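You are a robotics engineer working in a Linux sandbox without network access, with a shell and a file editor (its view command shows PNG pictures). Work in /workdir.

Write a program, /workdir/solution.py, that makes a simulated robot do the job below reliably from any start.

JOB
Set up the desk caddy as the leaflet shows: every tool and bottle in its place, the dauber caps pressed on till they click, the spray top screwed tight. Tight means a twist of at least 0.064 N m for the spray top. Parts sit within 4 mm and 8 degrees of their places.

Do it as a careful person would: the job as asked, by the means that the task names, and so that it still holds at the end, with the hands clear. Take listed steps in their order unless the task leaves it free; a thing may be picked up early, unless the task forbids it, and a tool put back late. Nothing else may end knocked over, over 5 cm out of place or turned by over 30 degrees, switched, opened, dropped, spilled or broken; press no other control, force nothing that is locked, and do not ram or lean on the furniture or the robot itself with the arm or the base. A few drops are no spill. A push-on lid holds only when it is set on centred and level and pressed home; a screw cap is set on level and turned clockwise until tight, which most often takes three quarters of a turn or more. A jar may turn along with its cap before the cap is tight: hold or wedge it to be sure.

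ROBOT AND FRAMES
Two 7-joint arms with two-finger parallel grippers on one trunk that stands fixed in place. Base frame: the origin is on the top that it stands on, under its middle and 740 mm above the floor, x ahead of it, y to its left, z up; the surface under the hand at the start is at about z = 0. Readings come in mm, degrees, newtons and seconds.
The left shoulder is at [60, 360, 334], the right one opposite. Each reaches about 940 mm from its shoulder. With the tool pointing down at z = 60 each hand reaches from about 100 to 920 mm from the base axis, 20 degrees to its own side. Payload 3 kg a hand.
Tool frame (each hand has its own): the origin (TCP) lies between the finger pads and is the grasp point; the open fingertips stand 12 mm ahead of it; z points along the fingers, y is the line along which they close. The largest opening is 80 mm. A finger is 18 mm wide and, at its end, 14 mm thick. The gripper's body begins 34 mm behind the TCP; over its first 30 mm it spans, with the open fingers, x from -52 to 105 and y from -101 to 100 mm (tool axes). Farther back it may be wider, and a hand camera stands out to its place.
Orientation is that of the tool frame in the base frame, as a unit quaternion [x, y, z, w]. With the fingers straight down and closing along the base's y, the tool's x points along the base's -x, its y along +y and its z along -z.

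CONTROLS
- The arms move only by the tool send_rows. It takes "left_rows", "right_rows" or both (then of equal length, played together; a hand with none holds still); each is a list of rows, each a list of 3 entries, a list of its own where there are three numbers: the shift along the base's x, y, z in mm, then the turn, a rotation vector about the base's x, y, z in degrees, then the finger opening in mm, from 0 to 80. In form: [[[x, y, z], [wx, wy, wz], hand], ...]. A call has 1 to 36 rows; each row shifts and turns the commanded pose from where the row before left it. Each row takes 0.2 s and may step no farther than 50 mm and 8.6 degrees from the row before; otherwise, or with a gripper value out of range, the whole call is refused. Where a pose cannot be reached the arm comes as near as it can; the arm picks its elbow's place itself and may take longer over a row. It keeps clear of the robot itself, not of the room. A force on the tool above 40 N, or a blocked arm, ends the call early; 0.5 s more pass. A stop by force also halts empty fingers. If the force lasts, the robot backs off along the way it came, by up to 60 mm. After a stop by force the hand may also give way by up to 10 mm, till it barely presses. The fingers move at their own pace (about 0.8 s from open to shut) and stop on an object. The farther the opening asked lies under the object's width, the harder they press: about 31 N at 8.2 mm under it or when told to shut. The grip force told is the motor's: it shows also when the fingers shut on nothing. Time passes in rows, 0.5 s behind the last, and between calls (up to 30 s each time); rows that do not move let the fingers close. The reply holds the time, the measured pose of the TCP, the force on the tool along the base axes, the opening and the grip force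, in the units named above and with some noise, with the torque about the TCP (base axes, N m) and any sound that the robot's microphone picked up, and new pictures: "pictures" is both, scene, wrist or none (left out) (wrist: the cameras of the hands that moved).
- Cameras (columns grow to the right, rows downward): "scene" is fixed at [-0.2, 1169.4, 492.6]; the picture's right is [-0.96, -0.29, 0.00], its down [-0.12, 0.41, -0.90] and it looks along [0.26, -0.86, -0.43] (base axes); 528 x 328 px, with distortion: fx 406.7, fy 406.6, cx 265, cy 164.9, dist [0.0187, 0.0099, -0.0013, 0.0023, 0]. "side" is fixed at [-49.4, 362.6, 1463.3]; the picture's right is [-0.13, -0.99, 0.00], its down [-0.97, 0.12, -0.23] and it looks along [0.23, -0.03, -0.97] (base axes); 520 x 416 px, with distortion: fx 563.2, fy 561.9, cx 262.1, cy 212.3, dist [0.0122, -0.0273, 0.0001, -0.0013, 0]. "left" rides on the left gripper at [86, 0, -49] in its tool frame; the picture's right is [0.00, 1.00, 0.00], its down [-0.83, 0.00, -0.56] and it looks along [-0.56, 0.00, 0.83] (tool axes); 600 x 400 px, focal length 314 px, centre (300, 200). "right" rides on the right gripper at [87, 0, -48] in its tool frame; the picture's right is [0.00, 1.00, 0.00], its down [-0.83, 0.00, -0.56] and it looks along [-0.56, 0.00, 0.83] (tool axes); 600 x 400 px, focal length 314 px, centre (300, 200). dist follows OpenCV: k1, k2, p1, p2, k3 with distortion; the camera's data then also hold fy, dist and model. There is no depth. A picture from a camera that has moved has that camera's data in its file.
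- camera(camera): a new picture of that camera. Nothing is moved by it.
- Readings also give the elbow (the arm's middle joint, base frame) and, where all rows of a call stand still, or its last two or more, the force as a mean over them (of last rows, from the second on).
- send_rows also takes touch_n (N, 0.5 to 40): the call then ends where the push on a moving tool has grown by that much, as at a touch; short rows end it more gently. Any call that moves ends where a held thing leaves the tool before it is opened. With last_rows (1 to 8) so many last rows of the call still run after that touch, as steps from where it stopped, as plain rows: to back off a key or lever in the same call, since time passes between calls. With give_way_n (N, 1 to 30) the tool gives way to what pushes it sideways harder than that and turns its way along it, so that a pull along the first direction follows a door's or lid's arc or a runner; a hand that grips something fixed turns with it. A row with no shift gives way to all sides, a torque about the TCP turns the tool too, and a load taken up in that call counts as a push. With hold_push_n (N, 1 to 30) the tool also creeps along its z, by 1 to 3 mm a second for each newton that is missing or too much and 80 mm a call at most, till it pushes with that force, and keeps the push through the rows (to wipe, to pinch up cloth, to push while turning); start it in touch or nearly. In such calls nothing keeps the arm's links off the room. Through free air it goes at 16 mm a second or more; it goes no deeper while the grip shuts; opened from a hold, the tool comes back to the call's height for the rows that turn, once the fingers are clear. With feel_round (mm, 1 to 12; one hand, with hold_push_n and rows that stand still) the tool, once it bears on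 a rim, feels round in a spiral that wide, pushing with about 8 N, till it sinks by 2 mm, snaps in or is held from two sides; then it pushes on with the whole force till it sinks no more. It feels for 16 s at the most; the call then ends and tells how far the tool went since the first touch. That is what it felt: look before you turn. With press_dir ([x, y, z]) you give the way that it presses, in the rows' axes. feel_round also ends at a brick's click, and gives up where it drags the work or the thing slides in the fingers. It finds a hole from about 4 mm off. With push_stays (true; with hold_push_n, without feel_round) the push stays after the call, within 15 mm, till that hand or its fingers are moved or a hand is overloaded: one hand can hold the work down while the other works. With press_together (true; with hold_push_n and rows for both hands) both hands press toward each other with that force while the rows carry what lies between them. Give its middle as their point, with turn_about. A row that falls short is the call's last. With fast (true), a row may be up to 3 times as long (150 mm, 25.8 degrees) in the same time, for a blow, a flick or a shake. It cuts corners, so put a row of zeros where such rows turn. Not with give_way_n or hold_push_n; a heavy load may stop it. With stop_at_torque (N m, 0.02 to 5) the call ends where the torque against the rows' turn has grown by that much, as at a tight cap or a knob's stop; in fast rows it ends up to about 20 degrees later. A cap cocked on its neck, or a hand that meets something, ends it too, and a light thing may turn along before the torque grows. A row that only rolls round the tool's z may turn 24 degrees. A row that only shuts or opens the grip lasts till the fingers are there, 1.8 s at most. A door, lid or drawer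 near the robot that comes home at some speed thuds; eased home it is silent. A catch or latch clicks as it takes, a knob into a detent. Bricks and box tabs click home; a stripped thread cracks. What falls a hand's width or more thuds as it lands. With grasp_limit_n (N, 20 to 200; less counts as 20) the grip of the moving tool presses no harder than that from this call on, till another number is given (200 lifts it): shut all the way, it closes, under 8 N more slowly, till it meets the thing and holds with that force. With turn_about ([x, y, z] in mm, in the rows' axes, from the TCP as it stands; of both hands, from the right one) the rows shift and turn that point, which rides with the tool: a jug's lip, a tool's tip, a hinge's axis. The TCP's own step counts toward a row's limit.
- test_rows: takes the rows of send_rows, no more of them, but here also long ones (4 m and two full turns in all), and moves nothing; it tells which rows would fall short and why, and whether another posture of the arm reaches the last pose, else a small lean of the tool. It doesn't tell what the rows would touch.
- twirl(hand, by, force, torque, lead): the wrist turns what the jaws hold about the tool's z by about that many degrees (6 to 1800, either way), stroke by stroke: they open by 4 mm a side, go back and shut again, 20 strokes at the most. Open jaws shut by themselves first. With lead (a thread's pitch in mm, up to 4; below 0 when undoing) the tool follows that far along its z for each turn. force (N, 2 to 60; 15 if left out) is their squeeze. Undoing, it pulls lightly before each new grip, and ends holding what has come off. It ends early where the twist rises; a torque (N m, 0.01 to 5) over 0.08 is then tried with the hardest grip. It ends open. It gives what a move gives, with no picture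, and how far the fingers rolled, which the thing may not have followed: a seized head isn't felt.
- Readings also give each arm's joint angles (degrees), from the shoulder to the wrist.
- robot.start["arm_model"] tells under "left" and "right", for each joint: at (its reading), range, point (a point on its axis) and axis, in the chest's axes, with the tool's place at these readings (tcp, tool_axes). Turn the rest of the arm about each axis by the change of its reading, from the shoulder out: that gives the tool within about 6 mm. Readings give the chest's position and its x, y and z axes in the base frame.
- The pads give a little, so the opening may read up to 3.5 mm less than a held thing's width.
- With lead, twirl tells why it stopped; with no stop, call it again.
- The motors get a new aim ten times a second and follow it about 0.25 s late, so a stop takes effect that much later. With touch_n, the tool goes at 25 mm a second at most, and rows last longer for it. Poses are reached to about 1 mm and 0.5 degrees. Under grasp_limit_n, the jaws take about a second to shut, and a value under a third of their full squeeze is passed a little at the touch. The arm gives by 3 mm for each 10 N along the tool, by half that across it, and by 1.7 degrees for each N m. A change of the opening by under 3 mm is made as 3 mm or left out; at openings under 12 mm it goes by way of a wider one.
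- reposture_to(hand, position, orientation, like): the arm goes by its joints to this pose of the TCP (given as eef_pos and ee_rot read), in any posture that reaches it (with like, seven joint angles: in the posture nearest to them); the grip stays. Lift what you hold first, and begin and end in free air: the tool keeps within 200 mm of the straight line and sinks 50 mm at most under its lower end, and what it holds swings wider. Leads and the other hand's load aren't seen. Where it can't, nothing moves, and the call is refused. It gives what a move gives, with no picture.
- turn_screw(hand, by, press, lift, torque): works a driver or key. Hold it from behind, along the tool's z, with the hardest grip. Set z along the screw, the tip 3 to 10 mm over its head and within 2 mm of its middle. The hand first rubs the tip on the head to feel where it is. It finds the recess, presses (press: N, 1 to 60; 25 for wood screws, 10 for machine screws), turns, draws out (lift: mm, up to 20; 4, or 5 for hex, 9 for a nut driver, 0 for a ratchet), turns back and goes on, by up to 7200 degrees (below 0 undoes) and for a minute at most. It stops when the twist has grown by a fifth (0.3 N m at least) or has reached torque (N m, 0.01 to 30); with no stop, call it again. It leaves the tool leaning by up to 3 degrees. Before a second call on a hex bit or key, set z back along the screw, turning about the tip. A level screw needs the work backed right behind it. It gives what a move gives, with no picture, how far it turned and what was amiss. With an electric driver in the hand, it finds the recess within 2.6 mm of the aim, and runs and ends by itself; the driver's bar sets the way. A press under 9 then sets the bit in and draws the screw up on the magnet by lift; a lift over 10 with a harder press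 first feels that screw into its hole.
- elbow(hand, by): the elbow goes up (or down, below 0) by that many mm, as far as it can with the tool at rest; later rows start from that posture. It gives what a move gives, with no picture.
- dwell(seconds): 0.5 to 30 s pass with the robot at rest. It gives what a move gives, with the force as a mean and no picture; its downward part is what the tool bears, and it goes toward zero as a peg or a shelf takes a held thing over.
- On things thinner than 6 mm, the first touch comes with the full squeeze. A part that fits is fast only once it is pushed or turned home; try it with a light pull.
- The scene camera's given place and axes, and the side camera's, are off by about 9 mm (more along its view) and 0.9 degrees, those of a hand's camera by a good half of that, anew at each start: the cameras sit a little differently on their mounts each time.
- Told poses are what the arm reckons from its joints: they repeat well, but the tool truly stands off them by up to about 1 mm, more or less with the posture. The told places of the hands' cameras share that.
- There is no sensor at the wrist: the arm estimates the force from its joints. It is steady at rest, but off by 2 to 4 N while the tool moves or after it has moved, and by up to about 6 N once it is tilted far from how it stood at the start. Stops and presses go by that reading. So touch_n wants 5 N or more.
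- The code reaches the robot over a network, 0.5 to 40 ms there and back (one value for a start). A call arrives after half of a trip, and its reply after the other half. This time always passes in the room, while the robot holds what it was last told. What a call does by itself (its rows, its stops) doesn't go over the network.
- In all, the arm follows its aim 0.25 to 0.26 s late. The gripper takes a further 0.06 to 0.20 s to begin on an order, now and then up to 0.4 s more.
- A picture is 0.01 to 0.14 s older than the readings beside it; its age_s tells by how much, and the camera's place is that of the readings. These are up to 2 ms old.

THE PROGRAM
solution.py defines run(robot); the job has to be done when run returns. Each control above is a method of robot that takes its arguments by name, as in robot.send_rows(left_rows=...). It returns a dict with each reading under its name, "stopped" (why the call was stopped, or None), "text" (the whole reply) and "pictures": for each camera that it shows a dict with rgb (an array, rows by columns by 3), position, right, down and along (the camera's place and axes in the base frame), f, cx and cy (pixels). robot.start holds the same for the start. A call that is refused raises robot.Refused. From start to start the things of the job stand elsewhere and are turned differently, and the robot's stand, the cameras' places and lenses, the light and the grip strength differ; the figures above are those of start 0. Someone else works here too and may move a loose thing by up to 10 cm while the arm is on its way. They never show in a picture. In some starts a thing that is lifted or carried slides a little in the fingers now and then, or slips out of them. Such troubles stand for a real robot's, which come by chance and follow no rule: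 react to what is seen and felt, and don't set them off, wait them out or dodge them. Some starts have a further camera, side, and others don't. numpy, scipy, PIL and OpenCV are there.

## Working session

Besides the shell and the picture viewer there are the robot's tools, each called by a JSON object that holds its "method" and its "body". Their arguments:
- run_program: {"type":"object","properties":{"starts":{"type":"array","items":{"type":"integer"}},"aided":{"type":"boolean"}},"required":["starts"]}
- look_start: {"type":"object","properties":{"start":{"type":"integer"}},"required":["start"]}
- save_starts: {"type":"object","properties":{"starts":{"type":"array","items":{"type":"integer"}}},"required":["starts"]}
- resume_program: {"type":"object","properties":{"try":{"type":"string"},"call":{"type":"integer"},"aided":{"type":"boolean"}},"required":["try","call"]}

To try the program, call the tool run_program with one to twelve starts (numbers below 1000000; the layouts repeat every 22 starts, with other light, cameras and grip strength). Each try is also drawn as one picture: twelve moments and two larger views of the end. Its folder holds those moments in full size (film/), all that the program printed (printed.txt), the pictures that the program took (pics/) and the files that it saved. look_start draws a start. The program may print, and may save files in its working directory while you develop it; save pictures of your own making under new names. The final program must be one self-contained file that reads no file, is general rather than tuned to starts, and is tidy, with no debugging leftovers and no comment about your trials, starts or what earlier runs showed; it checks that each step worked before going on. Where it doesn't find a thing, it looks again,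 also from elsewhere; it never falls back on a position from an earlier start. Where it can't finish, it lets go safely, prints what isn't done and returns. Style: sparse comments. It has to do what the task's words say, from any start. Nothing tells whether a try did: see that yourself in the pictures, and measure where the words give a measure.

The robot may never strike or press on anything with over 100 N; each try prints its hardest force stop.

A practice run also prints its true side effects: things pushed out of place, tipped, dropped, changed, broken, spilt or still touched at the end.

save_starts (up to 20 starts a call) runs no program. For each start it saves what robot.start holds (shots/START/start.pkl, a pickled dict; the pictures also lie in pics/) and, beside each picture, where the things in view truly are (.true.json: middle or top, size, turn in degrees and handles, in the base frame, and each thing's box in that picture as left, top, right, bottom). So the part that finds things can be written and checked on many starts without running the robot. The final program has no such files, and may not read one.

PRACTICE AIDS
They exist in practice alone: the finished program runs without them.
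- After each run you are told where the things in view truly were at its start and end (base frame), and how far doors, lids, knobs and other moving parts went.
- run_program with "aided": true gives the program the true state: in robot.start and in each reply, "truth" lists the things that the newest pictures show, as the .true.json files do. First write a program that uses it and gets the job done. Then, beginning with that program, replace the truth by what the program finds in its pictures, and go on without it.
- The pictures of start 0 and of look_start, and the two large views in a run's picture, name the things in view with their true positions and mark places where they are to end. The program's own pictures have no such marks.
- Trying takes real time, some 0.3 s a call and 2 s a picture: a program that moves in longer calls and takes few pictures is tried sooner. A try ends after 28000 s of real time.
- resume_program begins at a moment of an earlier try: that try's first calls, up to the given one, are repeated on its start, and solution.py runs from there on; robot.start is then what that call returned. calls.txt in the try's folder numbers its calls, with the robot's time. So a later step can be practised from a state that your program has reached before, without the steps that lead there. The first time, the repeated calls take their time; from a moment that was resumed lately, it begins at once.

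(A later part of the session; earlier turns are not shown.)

```bash
cd /workdir && cut -c1-150 runs/028_start56/printed.txt | head -16
```

```text
L90,0 0.25 [240. 235. 257.] oth 6(26,5) own 215(15,8) mast 266 ped 60 sl 66 short: row 1 (row 1: the arm would meet the other arm; short by 5.0 mm and
L90,0 0.23 [253. 237. 295.] oth 14(26,5) own 221(15,8) mast 284 ped 67 sl 70 short: row 1 (row 1: the arm would meet the other arm; short by 5.0 mm an
L90,-30 0.48 [184. 268. 218.] oth 12(26,5) own 182(15,8) mast 188 ped 34 sl 41 short: row 1 (row 1: the arm would meet the other arm; short by 6.0 mm 
L90,-30 0.36 [228. 258. 293.] oth 15(26,5) own 187(15,8) mast 248 ped 60 sl 50 short: row 1 (row 1: the arm would meet the other arm; short by 8.0 mm 
L0,0 0.30 [229. 241. 249.] oth 4(30,5) own 216(15,8) mast 252 ped 56 sl 44 short: row 1 (row 1: the arm would meet the other arm; short by 7.0 mm and 
L0,0 0.25 [250. 240. 295.] oth 13(30,5) own 222(15,8) mast 287 ped 69 sl 46 short: row 1 (row 1: the arm would meet the other arm; short by 6.0 mm and
L20,30 0.42 [198. 259. 228.] oth -10(26,5) own 240(15,8) mast 252 ped 44 sl 66 short: row 1 (row 1: the arm would meet the other arm; short by 9.0 mm 
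L20,30 0.36 [228. 258. 293.] oth 10(26,5) own 247(15,8) mast 302 ped 71 sl 68 short: row 1 (row 1: the arm would meet the other arm; short by 5.0 mm a
L0,30 0.33 [221. 246. 244.] oth 11(30,5) own 229(15,8) mast 253 ped 76 sl 61 short: row 1 (row 1: the arm would meet the other arm; short by 8.0 mm an
L0,30 0.36 [228. 258. 292.] oth 22(30,5) own 237(15,8) mast 292 ped 73 sl 58 short: row 1 (row 1: the arm would meet the other arm; short by 6.0 mm an
M0,0 0.73 [117. -11.  94.] oth 204(26,4) own 94(15,8) mast 16 ped 182 sl 10 short: row 1 (row 1: the arm would meet the robot's body; short by 5.0 mm 
M0,0 0.84 [ 52. -91.  64.] oth 241(26,0) own 67(15,8) mast 1 ped 95 sl 0 short: row 1 (row 1: the arm would meet the robot's body; short by 4.0 mm and
M0,0 0.45 [ 235. -171.  173.] oth 327(26,5) own 67(15,8) mast 181 ped 107 sl 0 short: row 1 (row 1: joint 4 at its end (1 is at the shoulder); short b
M0,30 0.91 [67. -4. 46.] oth 178(26,0) own 121(15,8) mast 2 ped 171 sl 20 short: row 1 (row 1: the arm would meet the robot's body; short by 10.0 mm a
M0,30 0.86 [ 46. -92.  59.] oth 265(26,0) own 84(15,8) mast 1 ped 95 sl 6 short: row 1 (row 1: the arm would meet the robot's body; short by 6.0 mm an
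M0,30 0.73 [ 176. -253.   94.] oth 407(19,5) own 67(15,8) mast 164 ped 45 sl 0 short: row 1 (row 1: joint 4 at its end (1 is at the shoulder); short b
```

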